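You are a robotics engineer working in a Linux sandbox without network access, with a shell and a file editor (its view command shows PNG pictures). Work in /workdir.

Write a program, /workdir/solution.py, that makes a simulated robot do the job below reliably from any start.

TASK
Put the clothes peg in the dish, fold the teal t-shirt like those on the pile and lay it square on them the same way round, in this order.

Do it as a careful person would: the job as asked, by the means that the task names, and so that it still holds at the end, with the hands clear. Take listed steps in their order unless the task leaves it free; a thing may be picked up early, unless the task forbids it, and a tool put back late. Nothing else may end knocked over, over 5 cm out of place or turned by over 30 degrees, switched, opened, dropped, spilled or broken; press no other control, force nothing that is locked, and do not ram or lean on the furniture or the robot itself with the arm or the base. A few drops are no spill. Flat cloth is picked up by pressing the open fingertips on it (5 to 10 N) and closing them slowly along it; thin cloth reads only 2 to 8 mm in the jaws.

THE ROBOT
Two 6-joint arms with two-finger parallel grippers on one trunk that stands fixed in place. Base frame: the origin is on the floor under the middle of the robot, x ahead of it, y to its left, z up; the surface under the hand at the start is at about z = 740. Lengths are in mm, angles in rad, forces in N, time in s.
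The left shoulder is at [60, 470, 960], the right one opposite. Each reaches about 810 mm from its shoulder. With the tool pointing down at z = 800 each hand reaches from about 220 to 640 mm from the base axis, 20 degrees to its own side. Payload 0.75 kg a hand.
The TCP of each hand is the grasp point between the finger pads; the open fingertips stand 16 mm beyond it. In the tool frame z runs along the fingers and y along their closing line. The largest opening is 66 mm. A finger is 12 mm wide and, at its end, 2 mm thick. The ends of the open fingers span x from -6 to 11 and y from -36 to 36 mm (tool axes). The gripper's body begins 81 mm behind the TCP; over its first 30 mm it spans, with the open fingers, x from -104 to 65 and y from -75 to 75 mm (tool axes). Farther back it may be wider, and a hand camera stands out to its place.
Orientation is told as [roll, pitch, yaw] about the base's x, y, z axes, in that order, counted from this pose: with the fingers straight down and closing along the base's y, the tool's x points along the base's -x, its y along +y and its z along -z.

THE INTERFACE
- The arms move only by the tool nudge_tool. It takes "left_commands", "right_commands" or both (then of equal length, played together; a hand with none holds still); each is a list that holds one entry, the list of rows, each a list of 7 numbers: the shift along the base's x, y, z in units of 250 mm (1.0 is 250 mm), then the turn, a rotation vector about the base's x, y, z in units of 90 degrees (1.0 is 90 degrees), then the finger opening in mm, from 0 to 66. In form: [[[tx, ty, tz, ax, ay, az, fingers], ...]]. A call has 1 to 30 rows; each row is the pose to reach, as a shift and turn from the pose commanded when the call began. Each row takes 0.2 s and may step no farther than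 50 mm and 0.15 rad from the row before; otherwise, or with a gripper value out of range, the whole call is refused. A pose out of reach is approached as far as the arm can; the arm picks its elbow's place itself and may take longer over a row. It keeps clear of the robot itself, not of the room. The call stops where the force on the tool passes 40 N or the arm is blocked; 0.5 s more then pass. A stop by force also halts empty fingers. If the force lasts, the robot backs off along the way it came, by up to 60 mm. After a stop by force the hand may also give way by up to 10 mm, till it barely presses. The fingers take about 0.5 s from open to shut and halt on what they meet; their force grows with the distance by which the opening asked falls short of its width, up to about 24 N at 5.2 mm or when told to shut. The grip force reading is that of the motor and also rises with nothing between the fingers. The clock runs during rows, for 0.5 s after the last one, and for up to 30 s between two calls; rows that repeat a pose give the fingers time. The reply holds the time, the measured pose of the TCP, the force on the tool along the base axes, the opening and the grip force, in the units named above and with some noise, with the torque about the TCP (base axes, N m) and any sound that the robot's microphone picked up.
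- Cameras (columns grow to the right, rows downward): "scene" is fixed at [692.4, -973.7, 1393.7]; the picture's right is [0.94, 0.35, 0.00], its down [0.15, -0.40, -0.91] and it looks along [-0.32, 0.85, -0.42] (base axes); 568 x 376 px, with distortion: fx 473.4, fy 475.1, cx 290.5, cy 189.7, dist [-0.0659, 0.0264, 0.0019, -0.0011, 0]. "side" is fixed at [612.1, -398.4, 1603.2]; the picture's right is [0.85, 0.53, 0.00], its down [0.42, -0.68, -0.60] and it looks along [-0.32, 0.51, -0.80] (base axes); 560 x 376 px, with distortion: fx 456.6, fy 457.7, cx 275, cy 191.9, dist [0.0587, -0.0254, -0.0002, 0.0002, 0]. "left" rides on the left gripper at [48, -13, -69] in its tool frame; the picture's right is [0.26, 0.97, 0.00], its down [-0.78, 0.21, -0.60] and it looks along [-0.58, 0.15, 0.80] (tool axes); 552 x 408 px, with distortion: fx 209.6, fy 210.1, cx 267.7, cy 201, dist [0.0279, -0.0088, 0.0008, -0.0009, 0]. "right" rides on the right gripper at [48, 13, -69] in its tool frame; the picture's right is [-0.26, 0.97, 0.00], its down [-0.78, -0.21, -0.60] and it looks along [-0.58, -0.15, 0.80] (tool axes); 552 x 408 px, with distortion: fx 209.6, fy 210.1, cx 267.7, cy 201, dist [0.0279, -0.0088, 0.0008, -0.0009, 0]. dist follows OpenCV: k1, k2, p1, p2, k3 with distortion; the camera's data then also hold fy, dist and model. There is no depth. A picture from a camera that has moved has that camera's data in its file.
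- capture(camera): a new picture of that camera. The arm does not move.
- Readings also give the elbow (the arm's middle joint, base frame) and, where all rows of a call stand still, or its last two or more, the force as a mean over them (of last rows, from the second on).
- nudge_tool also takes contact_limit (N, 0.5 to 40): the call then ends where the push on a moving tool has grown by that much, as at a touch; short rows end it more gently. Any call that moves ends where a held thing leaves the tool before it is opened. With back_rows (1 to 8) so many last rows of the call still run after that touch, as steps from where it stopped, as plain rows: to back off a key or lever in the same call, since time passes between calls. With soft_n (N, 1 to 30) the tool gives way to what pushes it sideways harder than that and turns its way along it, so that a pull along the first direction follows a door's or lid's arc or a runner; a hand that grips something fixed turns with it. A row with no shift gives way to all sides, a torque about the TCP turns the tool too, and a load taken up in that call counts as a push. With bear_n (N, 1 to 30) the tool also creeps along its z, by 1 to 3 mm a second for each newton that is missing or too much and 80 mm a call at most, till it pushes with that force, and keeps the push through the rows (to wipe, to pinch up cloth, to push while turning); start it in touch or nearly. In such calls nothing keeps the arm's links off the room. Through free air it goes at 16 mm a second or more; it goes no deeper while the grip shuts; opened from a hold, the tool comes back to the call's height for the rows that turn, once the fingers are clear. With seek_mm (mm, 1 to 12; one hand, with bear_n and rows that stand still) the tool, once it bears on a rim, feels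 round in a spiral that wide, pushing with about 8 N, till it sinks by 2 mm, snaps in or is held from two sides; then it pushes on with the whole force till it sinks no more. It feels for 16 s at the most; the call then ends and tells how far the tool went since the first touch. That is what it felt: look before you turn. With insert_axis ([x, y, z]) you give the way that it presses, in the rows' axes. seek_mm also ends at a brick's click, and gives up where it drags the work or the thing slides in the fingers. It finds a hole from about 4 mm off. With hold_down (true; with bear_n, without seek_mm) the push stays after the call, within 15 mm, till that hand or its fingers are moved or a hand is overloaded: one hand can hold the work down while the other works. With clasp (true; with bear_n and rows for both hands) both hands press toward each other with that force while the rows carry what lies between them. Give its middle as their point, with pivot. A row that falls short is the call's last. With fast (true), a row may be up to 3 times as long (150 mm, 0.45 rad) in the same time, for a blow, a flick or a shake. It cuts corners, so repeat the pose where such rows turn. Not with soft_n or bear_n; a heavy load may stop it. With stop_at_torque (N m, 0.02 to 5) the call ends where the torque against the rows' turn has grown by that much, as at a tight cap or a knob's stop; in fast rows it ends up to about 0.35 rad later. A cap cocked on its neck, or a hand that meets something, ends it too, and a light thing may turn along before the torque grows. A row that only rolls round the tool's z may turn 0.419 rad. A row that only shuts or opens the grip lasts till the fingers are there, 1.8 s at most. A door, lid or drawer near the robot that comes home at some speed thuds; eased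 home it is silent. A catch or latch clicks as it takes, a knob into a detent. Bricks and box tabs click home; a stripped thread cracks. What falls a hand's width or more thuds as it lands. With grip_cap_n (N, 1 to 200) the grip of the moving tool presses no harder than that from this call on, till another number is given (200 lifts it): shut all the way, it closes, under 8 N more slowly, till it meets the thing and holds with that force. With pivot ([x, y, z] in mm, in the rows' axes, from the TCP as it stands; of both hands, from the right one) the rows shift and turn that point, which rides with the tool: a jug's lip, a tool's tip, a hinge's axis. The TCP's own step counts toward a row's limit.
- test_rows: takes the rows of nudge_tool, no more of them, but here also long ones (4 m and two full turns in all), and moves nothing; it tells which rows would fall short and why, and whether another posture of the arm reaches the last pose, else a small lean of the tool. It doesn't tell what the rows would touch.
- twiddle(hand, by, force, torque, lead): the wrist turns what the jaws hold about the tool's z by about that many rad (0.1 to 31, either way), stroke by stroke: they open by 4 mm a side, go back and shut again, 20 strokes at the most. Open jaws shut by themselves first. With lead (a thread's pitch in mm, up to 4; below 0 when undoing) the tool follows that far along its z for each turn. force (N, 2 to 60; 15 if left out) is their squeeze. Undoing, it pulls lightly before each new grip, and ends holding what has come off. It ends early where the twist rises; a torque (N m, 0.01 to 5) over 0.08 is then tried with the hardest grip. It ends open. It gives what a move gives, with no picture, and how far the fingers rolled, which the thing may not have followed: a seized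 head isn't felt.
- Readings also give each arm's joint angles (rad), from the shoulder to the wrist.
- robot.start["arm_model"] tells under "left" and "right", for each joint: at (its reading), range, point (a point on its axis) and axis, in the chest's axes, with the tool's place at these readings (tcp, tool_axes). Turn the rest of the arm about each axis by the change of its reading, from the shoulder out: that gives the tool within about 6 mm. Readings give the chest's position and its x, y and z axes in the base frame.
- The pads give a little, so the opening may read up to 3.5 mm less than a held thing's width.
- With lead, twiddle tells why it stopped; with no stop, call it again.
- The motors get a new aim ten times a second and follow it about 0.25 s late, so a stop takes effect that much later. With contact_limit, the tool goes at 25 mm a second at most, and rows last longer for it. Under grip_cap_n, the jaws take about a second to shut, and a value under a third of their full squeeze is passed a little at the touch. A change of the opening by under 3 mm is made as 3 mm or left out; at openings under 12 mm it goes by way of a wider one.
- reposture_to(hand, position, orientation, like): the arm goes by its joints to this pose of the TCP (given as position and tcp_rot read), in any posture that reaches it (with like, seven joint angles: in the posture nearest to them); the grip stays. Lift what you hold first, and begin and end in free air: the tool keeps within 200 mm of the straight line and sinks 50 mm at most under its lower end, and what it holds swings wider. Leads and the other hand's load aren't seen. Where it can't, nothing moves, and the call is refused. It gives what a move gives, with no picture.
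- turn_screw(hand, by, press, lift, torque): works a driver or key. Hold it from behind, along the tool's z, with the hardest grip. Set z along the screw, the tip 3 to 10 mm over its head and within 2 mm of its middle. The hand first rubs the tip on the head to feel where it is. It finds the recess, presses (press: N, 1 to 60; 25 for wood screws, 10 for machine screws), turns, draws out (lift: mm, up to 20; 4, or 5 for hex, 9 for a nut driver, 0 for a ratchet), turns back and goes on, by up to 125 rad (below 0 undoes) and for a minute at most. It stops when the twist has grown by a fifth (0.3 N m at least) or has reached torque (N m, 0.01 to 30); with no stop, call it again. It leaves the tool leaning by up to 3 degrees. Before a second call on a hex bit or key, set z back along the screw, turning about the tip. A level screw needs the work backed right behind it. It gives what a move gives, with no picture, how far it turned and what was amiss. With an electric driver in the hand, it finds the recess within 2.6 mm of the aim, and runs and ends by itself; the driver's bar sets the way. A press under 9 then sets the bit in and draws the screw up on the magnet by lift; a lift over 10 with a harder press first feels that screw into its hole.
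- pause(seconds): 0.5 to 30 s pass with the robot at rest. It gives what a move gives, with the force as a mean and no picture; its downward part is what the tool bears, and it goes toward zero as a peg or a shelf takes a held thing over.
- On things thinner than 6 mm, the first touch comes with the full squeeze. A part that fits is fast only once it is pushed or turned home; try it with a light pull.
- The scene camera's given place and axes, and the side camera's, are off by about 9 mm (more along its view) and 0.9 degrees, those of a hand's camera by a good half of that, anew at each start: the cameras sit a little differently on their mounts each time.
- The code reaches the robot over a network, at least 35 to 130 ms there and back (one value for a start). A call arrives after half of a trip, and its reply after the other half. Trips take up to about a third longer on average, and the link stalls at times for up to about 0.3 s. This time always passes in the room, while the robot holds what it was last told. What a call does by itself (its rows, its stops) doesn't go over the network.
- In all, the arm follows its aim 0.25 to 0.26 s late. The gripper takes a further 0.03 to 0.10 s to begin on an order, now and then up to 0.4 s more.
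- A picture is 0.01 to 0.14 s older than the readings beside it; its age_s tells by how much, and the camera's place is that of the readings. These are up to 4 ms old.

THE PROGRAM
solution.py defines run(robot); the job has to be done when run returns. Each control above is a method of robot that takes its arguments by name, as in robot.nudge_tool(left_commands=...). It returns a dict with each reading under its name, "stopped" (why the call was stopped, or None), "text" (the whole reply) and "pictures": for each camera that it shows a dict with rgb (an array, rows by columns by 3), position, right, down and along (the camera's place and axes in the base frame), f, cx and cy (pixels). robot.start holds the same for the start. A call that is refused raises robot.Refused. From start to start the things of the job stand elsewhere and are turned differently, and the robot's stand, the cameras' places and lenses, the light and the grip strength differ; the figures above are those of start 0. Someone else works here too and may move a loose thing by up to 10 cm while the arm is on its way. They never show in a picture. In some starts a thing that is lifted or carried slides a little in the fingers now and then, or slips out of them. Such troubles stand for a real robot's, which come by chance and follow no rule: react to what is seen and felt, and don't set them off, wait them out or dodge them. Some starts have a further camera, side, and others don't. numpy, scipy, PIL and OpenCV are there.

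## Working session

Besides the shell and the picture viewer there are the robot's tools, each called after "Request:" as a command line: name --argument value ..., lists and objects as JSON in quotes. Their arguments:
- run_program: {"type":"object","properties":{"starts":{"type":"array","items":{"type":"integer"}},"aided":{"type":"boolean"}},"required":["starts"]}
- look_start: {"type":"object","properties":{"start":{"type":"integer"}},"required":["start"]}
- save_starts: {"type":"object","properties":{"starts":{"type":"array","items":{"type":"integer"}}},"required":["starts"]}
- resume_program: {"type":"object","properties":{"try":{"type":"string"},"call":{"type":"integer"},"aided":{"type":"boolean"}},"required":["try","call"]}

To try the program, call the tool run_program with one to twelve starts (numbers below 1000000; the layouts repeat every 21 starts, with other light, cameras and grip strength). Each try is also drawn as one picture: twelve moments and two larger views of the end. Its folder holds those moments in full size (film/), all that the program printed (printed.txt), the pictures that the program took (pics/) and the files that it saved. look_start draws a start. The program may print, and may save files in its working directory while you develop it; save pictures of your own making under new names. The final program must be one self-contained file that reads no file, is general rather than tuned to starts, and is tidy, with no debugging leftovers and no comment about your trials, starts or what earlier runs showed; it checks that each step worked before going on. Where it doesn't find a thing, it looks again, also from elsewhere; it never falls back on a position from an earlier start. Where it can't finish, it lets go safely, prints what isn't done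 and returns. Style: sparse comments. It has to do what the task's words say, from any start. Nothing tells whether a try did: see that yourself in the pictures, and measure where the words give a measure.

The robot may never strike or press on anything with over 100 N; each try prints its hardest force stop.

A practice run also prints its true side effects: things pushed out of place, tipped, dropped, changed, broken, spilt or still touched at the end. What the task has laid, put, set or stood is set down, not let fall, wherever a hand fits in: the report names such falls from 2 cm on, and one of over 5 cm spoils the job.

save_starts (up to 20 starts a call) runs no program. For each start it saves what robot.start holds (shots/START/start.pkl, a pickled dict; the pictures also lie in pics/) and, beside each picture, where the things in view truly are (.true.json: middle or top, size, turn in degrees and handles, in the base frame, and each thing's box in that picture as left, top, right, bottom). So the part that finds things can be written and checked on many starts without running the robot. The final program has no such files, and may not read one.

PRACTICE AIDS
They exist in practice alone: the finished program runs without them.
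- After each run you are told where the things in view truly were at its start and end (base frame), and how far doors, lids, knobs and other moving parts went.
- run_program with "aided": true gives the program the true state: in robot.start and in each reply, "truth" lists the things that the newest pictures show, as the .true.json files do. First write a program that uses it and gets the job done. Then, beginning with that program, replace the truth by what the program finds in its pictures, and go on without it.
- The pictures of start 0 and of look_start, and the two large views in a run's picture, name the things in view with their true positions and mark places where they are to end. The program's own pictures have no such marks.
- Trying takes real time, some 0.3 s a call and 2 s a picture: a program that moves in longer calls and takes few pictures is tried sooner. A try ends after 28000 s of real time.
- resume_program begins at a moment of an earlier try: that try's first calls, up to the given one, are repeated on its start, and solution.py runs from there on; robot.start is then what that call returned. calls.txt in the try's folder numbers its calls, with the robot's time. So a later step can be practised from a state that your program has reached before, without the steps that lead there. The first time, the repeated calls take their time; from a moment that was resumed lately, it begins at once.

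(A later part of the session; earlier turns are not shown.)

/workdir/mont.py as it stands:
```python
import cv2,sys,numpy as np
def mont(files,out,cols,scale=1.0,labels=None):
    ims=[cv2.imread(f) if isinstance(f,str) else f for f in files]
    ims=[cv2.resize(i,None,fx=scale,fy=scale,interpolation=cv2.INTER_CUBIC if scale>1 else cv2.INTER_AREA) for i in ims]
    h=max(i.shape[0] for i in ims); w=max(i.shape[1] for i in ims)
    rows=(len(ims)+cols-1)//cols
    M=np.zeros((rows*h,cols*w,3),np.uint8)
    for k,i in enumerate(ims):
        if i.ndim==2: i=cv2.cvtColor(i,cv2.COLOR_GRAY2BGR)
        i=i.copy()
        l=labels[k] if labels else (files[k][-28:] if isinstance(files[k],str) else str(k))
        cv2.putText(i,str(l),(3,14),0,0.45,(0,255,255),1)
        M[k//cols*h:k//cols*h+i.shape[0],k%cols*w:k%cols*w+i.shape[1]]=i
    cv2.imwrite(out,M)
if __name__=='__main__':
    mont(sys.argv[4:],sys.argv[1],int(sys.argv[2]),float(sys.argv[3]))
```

Request:
run_program --starts '[10,31,57,73,94,115,136]' --aided true

```text
start 10: the program ran to its end; ended at 77 s after 40 calls; force stops 0; side effects: none; picture: runs/006_start10/film.png
truly, at the start (base frame, mm): clothes peg middle [293.0, -223.0, 748.0], turned -11.0 degrees; class dish top [545.0, 460.0, 745.0], turned -90.0 degrees; teal t-shirt middle [468.0, 90.0, 742.0], its own corners (two of the hem, then the upper outer ends) [[237.0, 256.0, 742.0], [237.0, -77.0, 742.0], [583.0, -163.0, 743.0], [583.0, 342.0, 743.0]], the middle of its top edge [671.0, 90.0, 742.0], 100% lying open; folded teal t-shirt middle [348.0, 486.0, 771.0], turned -89.0 degrees; folded teal t-shirt middle [346.0, 490.0, 750.0], turned -91.0 degrees; dish middle [545.0, 460.0, 755.0], turned -90.0 degrees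; napkin middle [440.0, -330.0, 755.0], its own corners [[436.0, -238.0, 741.0], [396.0, -324.0, 741.0], [434.0, -487.0, 741.0], [569.0, -301.0, 741.0]], 31% lying open
truly, at the end (base frame, mm): clothes peg middle [293.0, -223.0, 748.0], turned -11.0 degrees; class dish top [545.0, 460.0, 745.0], turned -90.0 degrees; teal t-shirt middle [329.0, 461.0, 787.0], its own corners (two of the hem, then the upper outer ends) [[411.0, 478.0, 790.0], [268.0, 404.0, 746.0], [429.0, 379.0, 741.0], [331.0, 427.0, 787.0]], the middle of its top edge [410.0, 431.0, 784.0], 29% lying open; flavour card middle [255.0, -410.0, 773.0], turned -90.0 degrees; napkin middle [440.0, -330.0, 755.0], its own corners [[436.0, -238.0, 741.0], [396.0, -324.0, 741.0], [434.0, -487.0, 741.0], [569.0, -301.0, 741.0]], 31% lying open; folded teal t-shirt middle [337.0, 512.0, 771.0], turned -85.0 degrees; folded teal t-shirt middle [345.0, 494.0, 750.0], turned -91.0 degrees; iced petit four middle [277.0, -530.0, 764.0], turned -96.0 degrees; dish middle [545.0, 460.0, 755.0], turned -90.0 degrees; iced petit four middle [277.0, -607.0, 763.0], turned -92.0 degrees; door lever middle [39.0, 672.0, 1021.0], turned to -0.0 degrees (shut 0.0, open 40.0); sample plate middle [277.0, -645.0, 743.0], turned -90.0 degrees; iced petit four middle [277.0, -684.0, 763.0], turned -86.0 degrees
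truly, parts that move: door lever turns from 0 (shut) to 40 (open) degrees: -0 at the start, -0 to -0 on the way, -0 at the end

start 31: the program ran to its end; ended at 67 s after 40 calls; force stops 0; side effects: none; picture: runs/006_start31/film.png
truly, at the start (base frame, mm): clothes peg middle [293.0, -223.0, 748.0], turned -11.0 degrees; class dish top [545.0, 460.0, 745.0], turned -90.0 degrees; teal t-shirt middle [468.0, 90.0, 742.0], its own corners (two of the hem, then the upper outer ends) [[237.0, 256.0, 742.0], [237.0, -77.0, 742.0], [583.0, -163.0, 743.0], [583.0, 342.0, 743.0]], the middle of its top edge [671.0, 90.0, 742.0], 100% lying open; folded teal t-shirt middle [348.0, 486.0, 771.0], turned -89.0 degrees; folded teal t-shirt middle [346.0, 490.0, 750.0], turned -91.0 degrees; dish middle [545.0, 460.0, 755.0], turned -90.0 degrees
truly, at the end (base frame, mm): clothes peg middle [293.0, -223.0, 748.0], turned -11.0 degrees; class dish top [545.0, 460.0, 745.0], turned -90.0 degrees; teal t-shirt middle [306.0, 436.0, 782.0], its own corners (two of the hem, then the upper outer ends) [[427.0, 448.0, 789.0], [312.0, 376.0, 742.0], [334.0, 351.0, 762.0], [339.0, 437.0, 794.0]], the middle of its top edge [389.0, 423.0, 809.0], 30% lying open; flavour card middle [255.0, -410.0, 773.0], turned -90.0 degrees; napkin middle [440.0, -330.0, 755.0], its own corners [[436.0, -238.0, 741.0], [396.0, -324.0, 741.0], [434.0, -487.0, 741.0], [569.0, -301.0, 741.0]], 31% lying open; folded teal t-shirt middle [341.0, 524.0, 771.0], turned -95.0 degrees; folded teal t-shirt middle [344.0, 496.0, 750.0], turned -93.0 degrees; iced petit four middle [277.0, -530.0, 764.0], turned -96.0 degrees; dish middle [545.0, 460.0, 755.0], turned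 -90.0 degrees; iced petit four middle [277.0, -607.0, 763.0], turned -92.0 degrees; door lever middle [39.0, 672.0, 1021.0], turned to -0.0 degrees (shut 0.0, open 40.0); sample plate middle [277.0, -645.0, 743.0], turned -90.0 degrees; iced petit four middle [277.0, -684.0, 763.0], turned -86.0 degrees
truly, parts that move: door lever turns from 0 (shut) to 40 (open) degrees: -0 at the start, -0 to -0 on the way, -0 at the end

start 57: the program ran to its end; ended at 66 s after 40 calls; force stops 0; side effects: none; picture: runs/006_start57/film.png
truly, at the start (base frame, mm): clothes peg middle [277.0, -178.0, 748.0], turned 3.0 degrees; class dish top [545.0, 560.0, 745.0], turned -90.0 degrees; teal t-shirt middle [468.0, 190.0, 742.0], its own corners (two of the hem, then the upper outer ends) [[237.0, 357.0, 742.0], [237.0, 24.0, 742.0], [583.0, -62.0, 743.0], [583.0, 442.0, 743.0]], the middle of its top edge [671.0, 190.0, 742.0], 100% lying open; folded teal t-shirt middle [354.0, 558.0, 771.0], turned -89.0 degrees; folded teal t-shirt middle [353.0, 561.0, 750.0], turned -92.0 degrees; dish middle [545.0, 560.0, 755.0], turned -90.0 degrees; napkin middle [440.0, -230.0, 755.0], its own corners [[436.0, -138.0, 741.0], [396.0, -224.0, 741.0], [435.0, -387.0, 741.0], [569.0, -201.0, 741.0]], 31% lying open; flavour card middle [255.0, -310.0, 773.0], turned -90.0 degrees
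truly, at the end (base frame, mm): clothes peg middle [277.0, -178.0, 748.0], turned 3.0 degrees; class dish top [545.0, 560.0, 745.0], turned -90.0 degrees; teal t-shirt middle [310.0, 518.0, 782.0], its own corners (two of the hem, then the upper outer ends) [[410.0, 557.0, 792.0], [312.0, 392.0, 741.0], [383.0, 468.0, 757.0], [403.0, 510.0, 791.0]], the middle of its top edge [403.0, 469.0, 767.0], 30% lying open; flavour card middle [255.0, -310.0, 773.0], turned -90.0 degrees; iced petit four middle [277.0, -430.0, 764.0], turned -96.0 degrees; napkin middle [440.0, -230.0, 755.0], its own corners [[435.0, -141.0, 741.0], [396.0, -224.0, 741.0], [435.0, -387.0, 741.0], [569.0, -201.0, 741.0]], 31% lying open; iced petit four middle [277.0, -507.0, 763.0], turned -92.0 degrees; folded teal t-shirt middle [346.0, 592.0, 771.0], turned -93.0 degrees; folded teal t-shirt middle [350.0, 568.0, 750.0], turned -92.0 degrees; sample plate middle [277.0, -545.0, 743.0], turned -90.0 degrees; iced petit four middle [277.0, -584.0, 763.0], turned -86.0 degrees; dish middle [545.0, 560.0, 755.0], turned -90.0 degrees; iced petit four middle [277.0, -661.0, 763.0], turned -87.0 degrees
truly, parts that move: door lever turns from 0 (shut) to 40 (open) degrees: -0 at the start, -0 to -0 on the way, -0 at the end

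start 73: the program crashed; ended at 40 s after 19 calls; force stops 0; side effects: class tee is still touched; picture: runs/006_start73/film.png
truly, at the start (base frame, mm): clothes peg middle [293.0, -223.0, 748.0], turned -11.0 degrees; class dish top [545.0, 460.0, 745.0], turned -90.0 degrees; teal t-shirt middle [468.0, 90.0, 742.0], its own corners (two of the hem, then the upper outer ends) [[237.0, 256.0, 742.0], [237.0, -77.0, 742.0], [583.0, -163.0, 743.0], [583.0, 342.0, 743.0]], the middle of its top edge [671.0, 90.0, 742.0], 100% lying open; folded teal t-shirt middle [348.0, 486.0, 771.0], turned -89.0 degrees; folded teal t-shirt middle [346.0, 490.0, 750.0], turned -91.0 degrees; dish middle [545.0, 460.0, 755.0], turned -90.0 degrees; napkin middle [440.0, -330.0, 755.0], its own corners [[436.0, -238.0, 741.0], [396.0, -324.0, 741.0], [434.0, -487.0, 741.0], [569.0, -301.0, 741.0]], 31% lying open
truly, at the end (base frame, mm): clothes peg middle [293.0, -223.0, 748.0], turned -11.0 degrees; class dish top [545.0, 460.0, 745.0], turned -90.0 degrees; teal t-shirt middle [491.0, 83.0, 750.0], its own corners (two of the hem, then the upper outer ends) [[283.0, -8.0, 742.0], [348.0, -7.0, 741.0], [553.0, 152.0, 741.0], [594.0, 99.0, 745.0]], the middle of its top edge [651.0, 188.0, 742.0], 53% lying open; dish middle [545.0, 460.0, 755.0], turned -90.0 degrees; folded teal t-shirt middle [348.0, 486.0, 771.0], turned -89.0 degrees; folded teal t-shirt middle [346.0, 490.0, 750.0], turned -91.0 degrees; napkin middle [440.0, -330.0, 755.0], its own corners [[436.0, -238.0, 741.0], [396.0, -324.0, 741.0], [434.0, -487.0, 741.0], [569.0, -301.0, 741.0]], 31% lying open
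Traceback (most recent call last):
  File "solution.py", line 53, in run
    A.pinch({'left':(pl,Rl),'right':(pr,Rr)},w=36,z=z+7)
    ~~~~~~~^^^^^^^^^^^^^^^^^^^^^^^^^^^^^^^^^^^^^^^^^^^^^
  File "/workdir/lib.py", line 124, in pinch
    s.play({h:[(c[h]-[0,0,dz[h]*f],tg[h][1],w) for f in (.4,.8,1)] for h in tg},'press')
    ~~~~~~^^^^^^^^^^^^^^^^^^^^^^^^^^^^^^^^^^^^^^^^^^^^^^^^^^^^^^^^^^^^^^^^^^^^^^^^^^^^^^
  File "/workdir/lib.py", line 72, in play
    tcp[h]=[(t-R@TIP,R) for t,R,g in p[i:i+30]]
               ~^~~~
ValueError: matmul: Input operand 0 does not have enough dimensions (has 0, gufunc core with signature (n?,k),(k,m?)->(n?,m?) requires 1)

start 94: the program crashed; ended at 20 s after 10 calls; force stops 0; side effects: class tee is still touched; picture: runs/006_start94/film.png
truly, at the start (base frame, mm): clothes peg middle [293.0, -223.0, 748.0], turned -11.0 degrees; class dish top [545.0, 460.0, 745.0], turned -90.0 degrees; teal t-shirt middle [468.0, 90.0, 742.0], its own corners (two of the hem, then the upper outer ends) [[237.0, 256.0, 742.0], [237.0, -77.0, 742.0], [583.0, -163.0, 743.0], [583.0, 342.0, 743.0]], the middle of its top edge [671.0, 90.0, 742.0], 100% lying open; napkin middle [440.0, -330.0, 755.0], its own corners [[436.0, -238.0, 741.0], [396.0, -324.0, 741.0], [434.0, -487.0, 741.0], [569.0, -301.0, 741.0]], 31% lying open; folded teal t-shirt middle [348.0, 486.0, 771.0], turned -89.0 degrees; folded teal t-shirt middle [346.0, 490.0, 750.0], turned -91.0 degrees; dish middle [545.0, 460.0, 755.0], turned -90.0 degrees; flavour card middle [255.0, -410.0, 773.0], turned -90.0 degrees
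truly, at the end (base frame, mm): clothes peg middle [293.0, -223.0, 748.0], turned -11.0 degrees; teal t-shirt middle [471.0, 101.0, 743.0], its own corners (two of the hem, then the upper outer ends) [[246.0, 266.0, 742.0], [242.0, -62.0, 742.0], [592.0, -144.0, 742.0], [599.0, 333.0, 741.0]], the middle of its top edge [658.0, 114.0, 742.0], 99% lying open; dish middle [545.0, 460.0, 755.0], turned -90.0 degrees; folded teal t-shirt middle [348.0, 486.0, 771.0], turned -89.0 degrees; folded teal t-shirt middle [346.0, 490.0, 750.0], turned -91.0 degrees
Traceback (most recent call last):
  File "solution.py", line 32, in run
    A.pinch({'right':(pr,tool(th))})
    ~~~~~~~^^^^^^^^^^^^^^^^^^^^^^^^^
  File "/workdir/lib.py", line 124, in pinch
    s.play({h:[(c[h]-[0,0,dz[h]*f],tg[h][1],w) for f in (.4,.8,1)] for h in tg},'press')
    ~~~~~~^^^^^^^^^^^^^^^^^^^^^^^^^^^^^^^^^^^^^^^^^^^^^^^^^^^^^^^^^^^^^^^^^^^^^^^^^^^^^^
  File "/workdir/lib.py", line 74, in play
    s.last=s.r.nudge_tool(**cmds,**kw); s.n+=1
           ~~~~~~~~~~~~~~^^^^^^^^^^^^^
Refused: row 1 steps farther than a row can; nothing moved

start 115: the program ran to its end; ended at 61 s after 29 calls; force stops 0; side effects: none; picture: runs/006_start115/film.png
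truly, at the start (base frame, mm): clothes peg middle [293.0, -223.0, 748.0], turned -11.0 degrees; class dish top [545.0, 460.0, 745.0], turned -90.0 degrees; teal t-shirt middle [468.0, 90.0, 742.0], its own corners (two of the hem, then the upper outer ends) [[237.0, 256.0, 742.0], [237.0, -77.0, 742.0], [583.0, -163.0, 743.0], [583.0, 342.0, 743.0]], the middle of its top edge [671.0, 90.0, 742.0], 100% lying open; napkin middle [440.0, -330.0, 755.0], its own corners [[436.0, -238.0, 741.0], [396.0, -324.0, 741.0], [434.0, -487.0, 741.0], [569.0, -301.0, 741.0]], 31% lying open; folded teal t-shirt middle [348.0, 486.0, 771.0], turned -89.0 degrees; folded teal t-shirt middle [346.0, 490.0, 750.0], turned -91.0 degrees; flavour card middle [255.0, -410.0, 773.0], turned -90.0 degrees; dish middle [545.0, 460.0, 755.0], turned -90.0 degrees
truly, at the end (base frame, mm): clothes peg middle [293.0, -223.0, 748.0], turned -11.0 degrees; class dish top [545.0, 460.0, 745.0], turned -90.0 degrees; teal t-shirt middle [496.0, 98.0, 763.0], its own corners (two of the hem, then the upper outer ends) [[552.0, 170.0, 750.0], [391.0, 71.0, 748.0], [560.0, 96.0, 741.0], [527.0, 62.0, 744.0]], the middle of its top edge [570.0, 87.0, 746.0], 27% lying open; folded teal t-shirt middle [348.0, 486.0, 771.0], turned -89.0 degrees; folded teal t-shirt middle [346.0, 490.0, 750.0], turned -91.0 degrees; flavour card middle [255.0, -410.0, 773.0], turned -90.0 degrees; napkin middle [440.0, -330.0, 755.0], its own corners [[436.0, -238.0, 741.0], [396.0, -324.0, 741.0], [434.0, -487.0, 741.0], [569.0, -301.0, 741.0]], 31% lying open; dish middle [545.0, 460.0, 755.0], turned -90.0 degrees; iced petit four middle [277.0, -530.0, 764.0], turned -96.0 degrees; iced petit four middle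 [277.0, -607.0, 763.0], turned -92.0 degrees; door lever middle [39.0, 672.0, 1021.0], turned to -0.0 degrees (shut 0.0, open 40.0); sample plate middle [277.0, -645.0, 743.0], turned -90.0 degrees; iced petit four middle [277.0, -684.0, 763.0], turned -86.0 degrees
truly, parts that move: door lever turns from 0 (shut) to 40 (open) degrees: -0 at the start, -0 to -0 on the way, -0 at the end

start 136: the program ran to its end; ended at 2 s after 42 calls; force stops 0; side effects: none; picture: runs/006_start136/film.png
truly, at the start (base frame, mm): clothes peg middle [293.0, -223.0, 748.0], turned -11.0 degrees; class dish top [545.0, 460.0, 745.0], turned -90.0 degrees; teal t-shirt middle [468.0, 90.0, 742.0], its own corners (two of the hem, then the upper outer ends) [[237.0, 256.0, 742.0], [237.0, -77.0, 742.0], [583.0, -163.0, 743.0], [583.0, 342.0, 743.0]], the middle of its top edge [671.0, 90.0, 742.0], 100% lying open; folded teal t-shirt middle [348.0, 486.0, 771.0], turned -89.0 degrees; dish middle [545.0, 460.0, 755.0], turned -90.0 degrees; folded teal t-shirt middle [346.0, 490.0, 750.0], turned -91.0 degrees; napkin middle [440.0, -330.0, 755.0], its own corners [[436.0, -238.0, 741.0], [396.0, -324.0, 741.0], [434.0, -487.0, 741.0], [569.0, -301.0, 741.0]], 31% lying open
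truly, at the end (base frame, mm): clothes peg middle [293.0, -223.0, 748.0], turned -11.0 degrees; class dish top [545.0, 460.0, 745.0], turned -90.0 degrees; teal t-shirt middle [468.0, 90.0, 742.0], its own corners (two of the hem, then the upper outer ends) [[237.0, 256.0, 742.0], [237.0, -77.0, 742.0], [583.0, -163.0, 743.0], [583.0, 342.0, 743.0]], the middle of its top edge [671.0, 90.0, 742.0], 100% lying open; folded teal t-shirt middle [348.0, 486.0, 771.0], turned -89.0 degrees; dish middle [545.0, 460.0, 755.0], turned -90.0 degrees; folded teal t-shirt middle [346.0, 490.0, 750.0], turned -91.0 degrees; napkin middle [440.0, -330.0, 755.0], its own corners [[436.0, -238.0, 741.0], [396.0, -324.0, 741.0], [434.0, -487.0, 741.0], [569.0, -301.0, 741.0]], 31% lying open
```

```bash
cd /workdir; cat runs/006_start136/notes.txt; grep -h -E "reach|stopped" runs/006*/notes.txt | cut -c1-260; tail -n 3 runs/006_start{10,31,57,73,94,115}/notes.txt | cut -c1-200;  python3 mont.py v/a.png 5 0.7 $(for s in 10 31 57 73; do ls runs/006_start$s/pics/*side.png | tail -5; done;for s in 94 115; do ls runs/006_start$s/pics/*side.png | tail -2; done)
```

```text
right 0 0 0 [(742, 200, "robot's body"), (800, 180, "robot's body")]
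right 0 -0.25 0 [(742, 180, "robot's body"), (800, 180, "robot's body")]
right 1.57 0 0 [(742, 230, "robot's body"), (800, 220, "robot's body")]
right -1.57 0 0 [(742, 230, "robot's body"), (800, 220, "robot's body")]
right -1.57 0 0.4 [(742, 330, 'he shoulder)'), (800, 300, 'he shoulder)')]
right -1.57 0 -0.4 [(742, 200, "robot's body"), (800, 200, "robot's body")]
right 0 0.4 0 [(742, 270, "robot's body"), (800, 190, "robot's body")]
left 0 0 0 [(790, 220, "robot's body"), (850, 170, "robot's body"), (900, 140, "robot's body"), (1020, 'ok')]
left 0 -0.25 0 [(790, 190, "robot's body"), (850, 160, "robot's body"), (900, 140, "robot's body"), (1020, 'ok')]
left 1.57 0 0 [(790, 230, "robot's body"), (850, 200, "robot's body"), (900, 180, "robot's body"), (1020, 'ok')]
left -1.57 0 0 [(790, 230, "robot's body"), (850, 200, "robot's body"), (900, 180, "robot's body"), (1020, 'ok')]
left -1.57 0 0.4 [(790, 270, "robot's body"), (850, 240, "robot's body"), (900, 190, "robot's body"), (1020, 130, 'he shoulder)')]
left -1.57 0 -0.4 [(790, 200, "robot's body"), (850, 190, "robot's body"), (900, 160, "robot's body"), (1020, 'ok')]
left 0 0.4 0 [(790, 260, "robot's body"), (850, 220, "robot's body"), (900, 170, "robot's body"), (1020, 'ok')]
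==> runs/006_start10/notes.txt <==
[36] release t=73.8 r=619 |l 234,552,875 lag=5,4,-1 F=0,-1,-4 gap=29.7
[37]  t=76.8 r=620 |l 377,431,1048 lag=3,-1,2 F=-5,1,-4 gap=65.7
   shirt own [[411, 478, 790], [268, 404, 746], [429, 379, 741], [331, 427, 787]] neck [410.0, 431.0, 784.0] top 825.0 open 0.29

==> runs/006_start31/notes.txt <==
[36] release t=63.7 r=570 |l 234,553,873 lag=4,4,1 F=-1,1,-4 gap=30.2
[37]  t=66.6 r=572 |l 378,431,1049 lag=2,-1,1 F=-6,2,-4 gap=66.1
   shirt own [[427, 448, 789], [312, 376, 742], [334, 351, 762], [339, 437, 794]] neck [389.0, 423.0, 809.0] top 822.0 open 0.3

==> runs/006_start57/notes.txt <==
[36] release t=62.8 r=516 |l 243,624,871 lag=2,4,3 F=-1,0,-3 gap=29.6
[37]  t=66.0 r=519 |l 380,432,1050 lag=0,-2,0 F=-5,2,-2 gap=65.6
   shirt own [[410, 557, 792], [312, 392, 741], [383, 468, 757], [403, 510, 791]] neck [403.0, 469.0, 767.0] top 822.0 open 0.3

==> runs/006_start73/notes.txt <==
   shirt own [[283, -8, 742], [348, -7, 741], [553, 152, 741], [594, 99, 745]] neck [651.0, 188.0, 742.0] top 780.0 open 0.53
[18] hover t=39.2 r=317 |l 463,169,768 lag=4,-5,-3 F=-2,0,2 gap=36.4 |r 539,35,769 lag=1,5,-4 F=2,2,2 gap=35.8
[19] settle t=40.0 r=324 |l 467,166,761 lag=5,-6,1 F=-6,3,1 gap=36.4 |r 538,38,758 lag=3,7,3 F=-12,-11,4 gap=35.8

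==> runs/006_start94/notes.txt <==
   shirt own [[246, 266, 742], [242, -62, 742], [592, -144, 742], [599, 333, 741]] neck [658.0, 114.0, 742.0] top 764.0 open 0.99
[8] hover t=19.0 r=172 |r 299,200,762 lag=1,3,-1 F=2,3,2 gap=33.0
[9] settle t=19.7 r=180 |r 298,200,754 lag=1,6,6 F=-6,-16,3 gap=33.0

==> runs/006_start115/notes.txt <==
[26] release t=56.9 r=501 |l 376,166,822 lag=5,-6,10 F=-2,1,-4 gap=30.2 |r 316,22,819 lag=3,8,13 F=-1,-1,-4 gap=30.0
[27] away t=60.5 r=506 |l 378,428,995 lag=2,2,5 F=-1,0,-4 gap=65.9 |r 327,-329,1000 lag=3,-1,-0 F=-1,0,-3 gap=64.0
   shirt own [[552, 170, 750], [391, 71, 748], [560, 96, 741], [527, 62, 744]] neck [570.0, 87.0, 746.0] top 805.0 open 0.27
```

View /workdir/v/a.png

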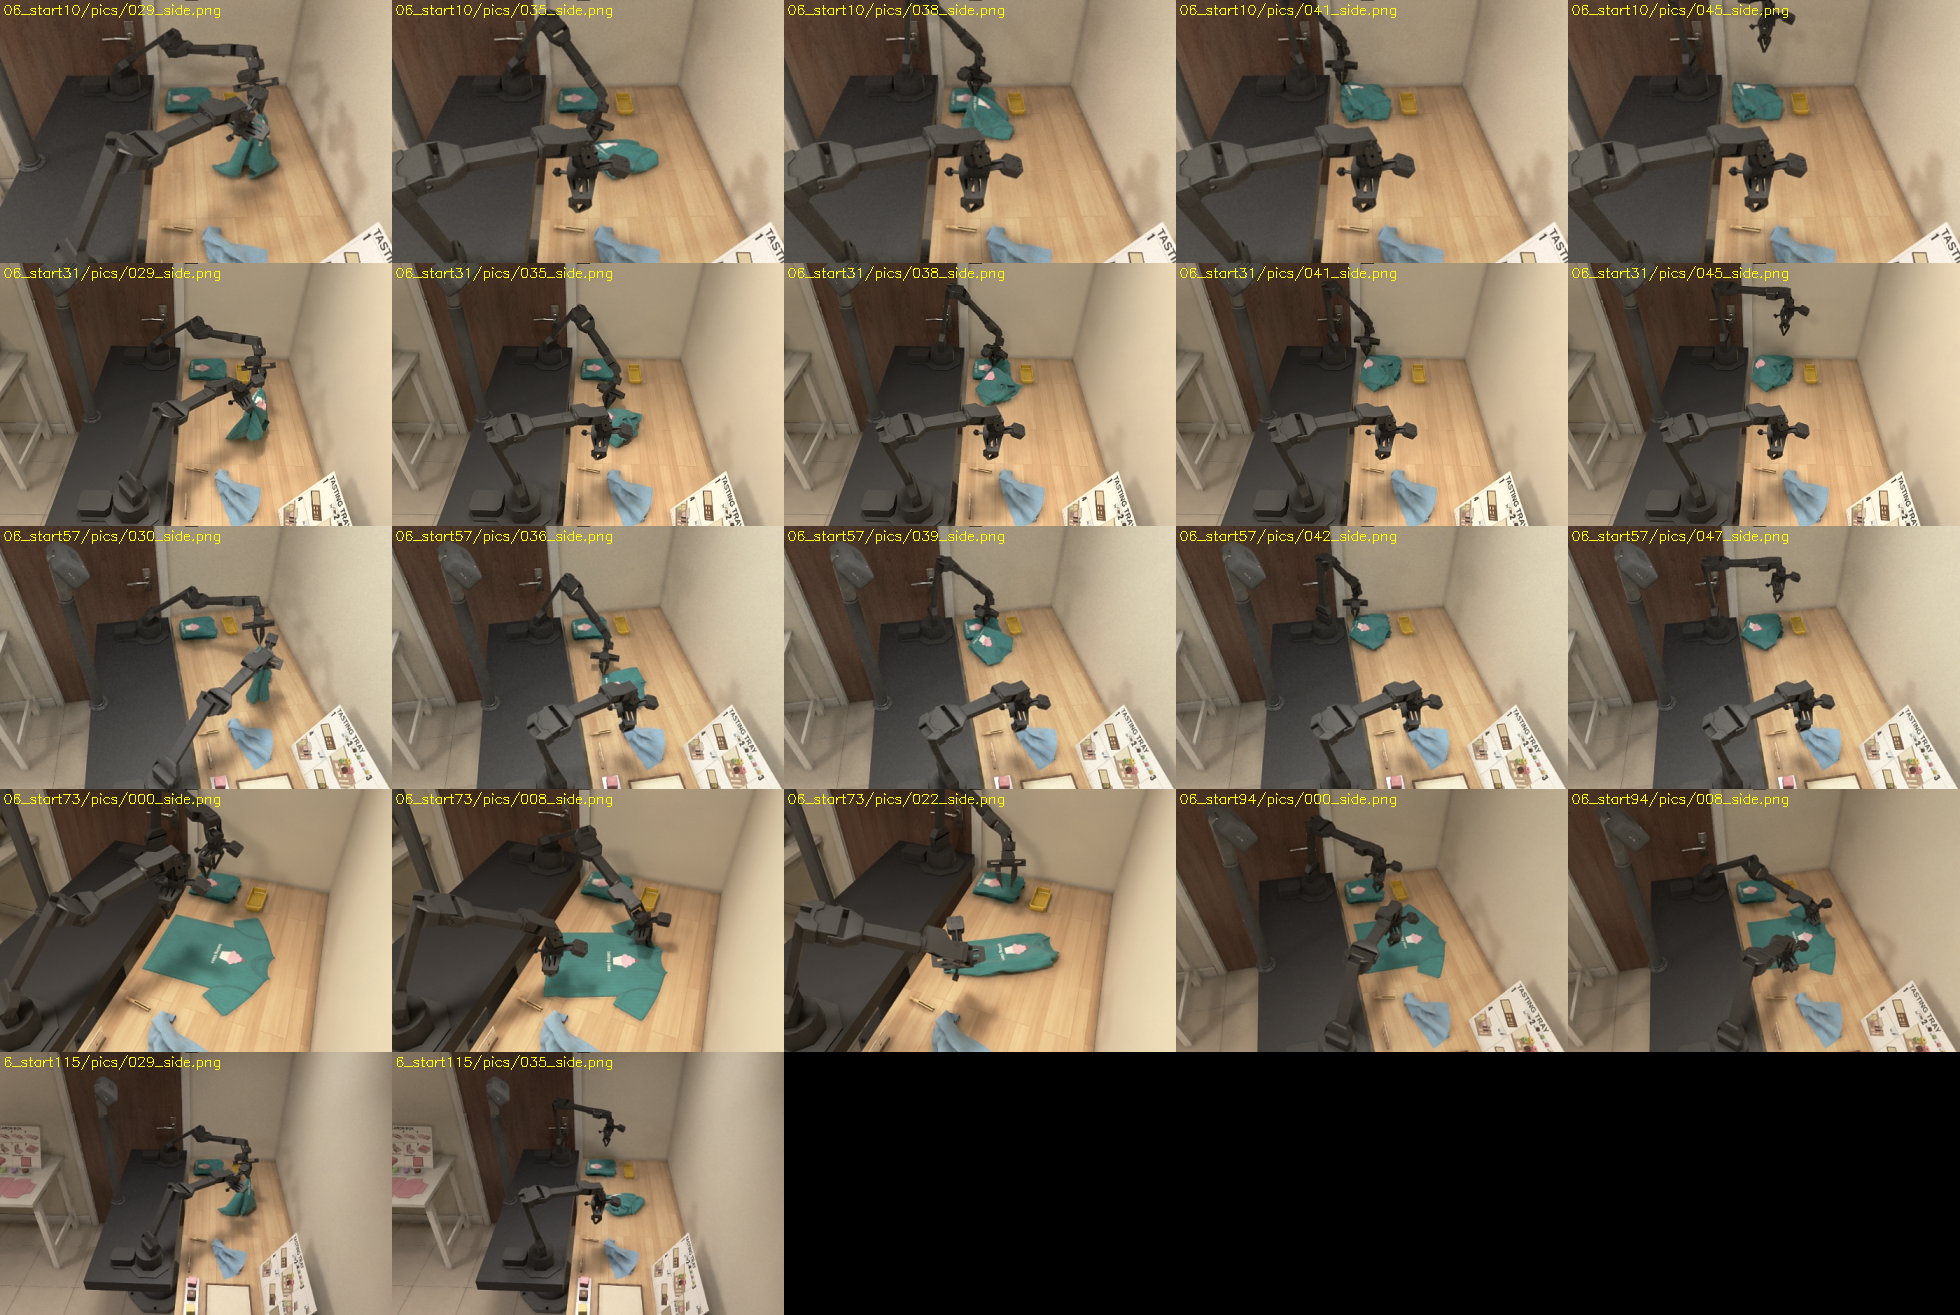

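```bash
cd /workdir; ls; cat lib.py; cat solution.py; ls runs
```

```text
__pycache__
lib.py
mont.py
pics
runs
shots
solution.py
start0
v
vis.py
import numpy as np, time, os, json
from scipy.spatial.transform import Rotation as Rot
R0=np.diag([-1.,1,-1])
HANDS=('left','right')
SH={'left':np.array([60,470,960.]),'right':np.array([60,-470,960.])}
TABLE=740.
WR=200.
TIP=np.array([2.5,0,16.])
PI=np.pi
def V(*a): return np.array(a,float)
def unit(v): return np.asarray(v,float)/np.linalg.norm(v)
def rv(v): return Rot.from_rotvec(v).as_matrix()
def rotvec(R): return Rot.from_matrix(R).as_rotvec()
def Rz(a): return rv([0,0,a])
def D(a): return V(np.cos(a),np.sin(a),0)
def tool(yaw,lean=0.,roll=0.):
    return Rz(yaw)@rv([0,-lean,0])@rv([roll,0,0])@R0
def slack(h,tip,R):
    w=tip-R@TIP-WR*R[:,2]-SH[h]
    r=np.hypot(w[0],w[1])
    return min(600-np.linalg.norm(w), 300-np.hypot(r-302.4,w[2]-46.3) if w[2]<90 and r>302 else 999)
def reach(h,tip,R,m=6):
    tip=np.asarray(tip,float)
    if slack(h,tip,R)>=m: return R
    ax=unit(np.cross(R[:,2],tip-SH[h]))
    for a in np.arange(0,1.6,0.005):
        Q=rv(ax*a)@R
        if slack(h,tip,Q)>=m: break
    return Q
def pinch_pose(h,tip,yaw,m=16,maxlean=0.66,minlean=0,dw=1.0):
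    best=None
    for d in np.arange(-1.56,1.6,0.04):
        for l in np.arange(minlean,maxlean+1e-6,0.02):
            c=dw*d*d+l*l
            if best and c>=best[0]: break
            for sl in (1,-1):
                R=tool(yaw+d,l*sl)
                if slack(h,np.asarray(tip)-[0,0,8],R)>=m: best=(c,R); break
def variant():
    return int(os.getcwd().split('start')[-1].split('_')[0])//21
def note(*a):
    with open('notes.txt','a') as f: print(*a,file=f)
class Arms:
    def __init__(s,robot):
        s.r=robot; s.last=robot.start; s.t0=time.time(); s.n=0; s.truth=robot.start.get('truth',[])
        s.cmd={h:s.meas(h) for h in HANDS}
        s.grip={h:(66. if s.last[h+'_finger_gap']>60 else 0. if s.last[h+'_finger_gap']<12 else s.last[h+'_finger_gap']) for h in HANDS}
    def meas(s,h):
        return np.array(s.last[h+'_position']),Rot.from_euler('xyz',s.last[h+'_tcp_rot']).as_matrix()@R0
    def tip(s,h):
        p,R=s.meas(h); return p+R@TIP
    def ctip(s,h):
        p,R=s.cmd[h]; return p+R@TIP
    def log(s,tag,hands):
        L=s.last
        o=f"[{s.n}] {tag} t={L['time_s']} r={time.time()-s.t0:.0f}"
        f=lambda v:','.join(f'{x:.0f}' for x in v)
        for h in hands:
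            o+=f" |{h[0]} {f(s.tip(h))} lag={f(s.ctip(h)-s.tip(h))} F={f(L[h+'_ft_force'])} gap={L[h+'_finger_gap']}"
        extra=[l[:150] for l in L['text'].split('\n') if not l.startswith(('left_','right_','chest','time_s','stops so')) and 'joints allow' not in l]
        note(o,*extra)
        with open('log.jsonl','a') as f:
            f.write(json.dumps({'n':s.n,'tag':tag,'cmd':{h:[s.cmd[h][0].tolist(),s.cmd[h][1].tolist()] for h in HANDS},'grip':s.grip,'r':{k:v for k,v in L.items() if k not in('pictures','text','arm_model')}})+'\n')
    def play(s,paths,tag='',**kw):
        n=max(len(p) for p in paths.values())
        paths={h:list(p)+[p[-1]]*(n-len(p)) for h,p in paths.items()}
        for i in range(0,n,30):
            cmds={};tcp={}
            for h,p in paths.items():
                p0,Rc=s.cmd[h]
                tcp[h]=[(t-R@TIP,R) for t,R,g in p[i:i+30]]
                cmds[h+'_commands']=[[[*map(float,(q-p0)/250),*map(float,rotvec(R@Rc.T)/(np.pi/2)),float(g)] for (q,R),(_,_,g) in zip(tcp[h],p[i:i+30])]]
            s.last=s.r.nudge_tool(**cmds,**kw); s.n+=1
            cut=s.last['stopped'] or 'out of reach' in s.last['text']
            for h,p in paths.items():
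                s.cmd[h]=s.meas(h) if cut else tcp[h][-1]
                s.grip[h]=float(p[i:i+30][-1][2])
            s.log(tag,paths)
            if cut: return False
        return True
    def rows(s,way,step=35,turn=0.14,auto=True):
        out={h:[] for h in way}
        cur={h:(s.ctip(h),s.cmd[h][1],s.grip[h]) for h in way}
        for k in range(len(next(iter(way.values())))):
            nxt={h:tuple(c if w is None else w for w,c in zip(way[h][k],cur[h])) for h in way}
            n=max(1,*[int(np.ceil(np.linalg.norm(nxt[h][0]-cur[h][0])/step)) for h in way])
            while True:
                seg={};ok=True
                for h in way:
                    (a,Ra,ga),(b,Rb,gb)=cur[h],nxt[h]; w=rotvec(Rb@Ra.T); seg[h]=[]
                    pt,pR=out[h][-1][:2] if out[h] else (a,Ra)
                    for i in range(1,n+1):
                        t=a+(b-a)*i/n; R=rv(w*i/n)@Ra
                        if auto: R=reach(h,t,R)
                        if np.linalg.norm(rotvec(R@pR.T))>turn or np.linalg.norm(t-R@TIP-pt+pR@TIP)>49: ok=False
                        seg[h].append((t,R,ga+(gb-ga)*i/n)); pt,pR=t,R
                if ok or n>60: break
                n+=1
            for h in way: out[h]+=seg[h]
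            cur=nxt
        return out
    def go(s,way,tag='',step=35,**kw):
        return s.play(s.rows(way,step),tag,**kw)
    def settle(s,tg,tag='settle'):
        s.play({h:[(s.ctip(h)+np.clip(t-s.tip(h),-20,20),s.cmd[h][1],s.grip[h])] for h,t in tg.items()},tag)
    def snap(s,*cams):
        for c in cams:
            pass
            try: r=s.r.capture(camera=c); s.n+=1
            except s.r.Refused: continue
            s.truth=r.get('truth',[])
        t=s.thing('teal t-shirt')
        if t: note('   shirt own',[[int(x) for x in c] for c in t['own_corners']],'neck',t['neck'],'top',t['top_z'],'open',t['lies_open'])
        return r
    def thing(s,name):
        return next((t for t in s.truth if t['name']==name),None)
    def pinch(s,tg,w=32,press=9,z=TABLE+3):
        hov={h:V(*p[:2],z+18) for h,(p,R) in tg.items()}
        s.go({h:[(hov[h]+[0,0,45],R,w),(hov[h],R,w)] for h,(p,R) in tg.items()},'hover',step=48)
        s.settle(hov)
        c={h:s.ctip(h) for h in tg}
        dz={h:s.tip(h)[2]-z+press for h in tg}
        s.play({h:[(c[h]-[0,0,dz[h]*f],tg[h][1],w) for f in (.4,.8,1)] for h in tg},'press')
        c={h:s.ctip(h) for h in tg}
        s.play({h:[(c[h]-[0,0,.7*((i+1)%2)],tg[h][1],g) for i,g in enumerate([w*.8,w*.6,w*.4,w*.2,0,0,0])] for h in tg},'close')
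    def release(s,hands,w=30,up=70):
        s.go({h:[(s.ctip(h)+[0,0,1],None,w),(s.ctip(h)+[0,0,2],None,w),(s.ctip(h)+[0,0,3],None,w),(s.ctip(h)+[0,0,up],None,w)] for h in hands},'release',step=25)
    def away(s):
        s.go({'left':[(V(380,430,1000),tool(0),66)],'right':[(V(330,-330,1000),tool(0),66)]},'away',step=48)
import sys,re; sys.path.insert(0,'/workdir')
from lib import *
def probe(A):
    for h,y in (('right',0),('left',500)):
      for yaw,lean,roll in ((0,0,0),(0,-.25,0),(PI/2,0,0),(-PI/2,0,0),(-PI/2,0,.4),(-PI/2,0,-.4),(0,.4,0)):
        o=[]
        for z in ((742,800) if h=='right' else (790,850,900,1020)):
            R=tool(yaw,lean,roll); p0,Rc=A.cmd[h]
            rows=[[*map(float,(V(x,y,z)-R@TIP-p0)/250),*map(float,rotvec(R@Rc.T)/(PI/2)),30] for x in range(350,100,-10)]
            t=A.r.test_rows(**{h+'_commands':[rows]})['text']
            m=re.search(r'row (\d+): ([^;]*)',t)
            o.append((z,360-10*int(m[1]),m[2][-12:]) if m else (z,'ok'))
        note(h,round(yaw,2),lean,roll,o)
def run(robot):
    var=variant()
    A=Arms(robot); z=TABLE
    if var==6: return probe(A)
    sh=A.thing('teal t-shirt')
    pile=max([t for t in A.truth if t['name'].startswith('folded')],key=lambda t:t['centre'][2])
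    x0=sh['own_corners'][0][0]; y0=sh['neck'][1]
    S=lambda u,v,h=0:V(x0+u,y0+v,z+h)
    W=90
    pl,pr=S(400,W),S(35,-120)
    Rl=pinch_pose('left',pl,0); Rr=tool(0)
    A.pinch({'left':(pl,Rl),'right':(pr,Rr)})
    th=0.33; pl2=V(610,175,z)
    A.go({'left':[(pl+(pl2-pl)*k+[0,0,12],Rz(k*th)@Rl,0) for k in (0,.5,1)],'right':[(pl+(pl2-pl)*k+Rz(k*th)@(pr-pl)*0.95+[0,0,15],Rz(k*th)@Rr,0) for k in (0,.5,1)]},'drag')
    A.release(['right'])
    A.snap('side')
    c=np.array(A.thing('teal t-shirt')['own_corners'][0])
    pr=c+Rz(th)@V(30,W-166.5,0)
    A.pinch({'right':(pr,tool(th))})
    L=368
    th=[.3,.5][var%2]; C=V(465,[90,70][var%2],z); n=D(th+PI/2)
    def two(v,h):
        d=D(th)*L/2; c=C+n*v+[0,0,h]
        return {'left':(c+d,tool(th),0),'right':(c-d,tool(th),0)}
    def seq(*ks):
        ks=[two(*k) for k in ks]
        return {h:[k[h] for k in ks] for h in HANDS}
    hr=180; H=342
    A.go(seq((30,80),(20,250),(H-hr-92,H+30)),'up')
    A.go(seq((H-hr-92,H+3),(-100,hr)),'down',step=25)
    A.go(seq((-65,hr-10),(22,75),(92,14)),'back',step=25)
    A.release(HANDS)
    A.go({'left':[(V(430,300,900),tool(th-PI/2,.45),32)],'right':[(V(400,-150,900),tool(th+PI/2,.55),32)]},step=48)
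    A.snap('side')
    t=A.thing('teal t-shirt'); hem=(V(*t['own_corners'][0])+t['own_corners'][1])/2; neck=V(*t['neck'])
    e=unit(neck-hem); th=np.arctan2(e[1],e[0]); n=D(th+PI/2); M=hem+e*218
    G=72
    pl,pr=M+n*G,M-n*G
    Rl=tool(th-PI/2,.45); Rr=pinch_pose('right',pr,th+PI/2,minlean=.45,dw=3)
    A.pinch({'left':(pl,Rl),'right':(pr,Rr)},w=36,z=z+7)
    def two(c,a,h):
        c=V(*c[:2],z+h); d=D(a+PI/2)*G
        return {'left':(c+d,Rz(a-th)@Rl,0),'right':(c-d,Rz(a-th)@Rr,0)}
    a=[-.45,-.45,-.2,-.2,-.45,-.45][var]; F=V(350,95,z); e=D(a)
    A.go(seq((M,th,120),(M,th,250),(F+e*222,a,255)),'up')
    A.snap('side','scene')
    A.go(seq((F+e*222,a,228),(F+e*100,a,115),(F,a,22)),'lay',step=25)
    if var>=4:
        A.release(HANDS); A.away(); A.snap('side','scene'); return
    A.release(['right'])
    A.go({'right':[(V(330,-330,1000),tool(0),66)]},step=48)
    A.snap('side','scene')
    pa=np.radians(pile['yaw']+90); P=V(*pile['centre'][:2],782)
    T=P+Rz(pa)@V(-108,G,0)
    Rt=lambda a:tool(a-PI/2,.1)
    ax=T+D(pa-.65)*190
    k1=V(P[0]+45,P[1]-130,z+60)
    k2=ax+D(pa+2.1)*190
    A.go({'left':[(k1,Rt(-.55),0),(k1*.6+k2*.4+[0,0,15],Rt(-.55),0)]},'drag',step=25)
    A.snap('side','scene')
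    A.go({'left':[(k2+[0,0,22],Rt(pa-.4),0),(T+[0,0,22],Rt(pa),0)]},'drag',step=25)
    A.snap('side','scene')
    A.release(['left'])
    A.go({'left':[(V(380,430,1050),tool(0),66)]},step=48)
    A.snap('side','scene','left')
002_start0
003_start0
003_start21
003_start42
004_start25
004_start4
004_start46
004_start67
004_start88
005_start4
006_start10
006_start115
006_start136
006_start31
006_start57
006_start73
006_start94
```

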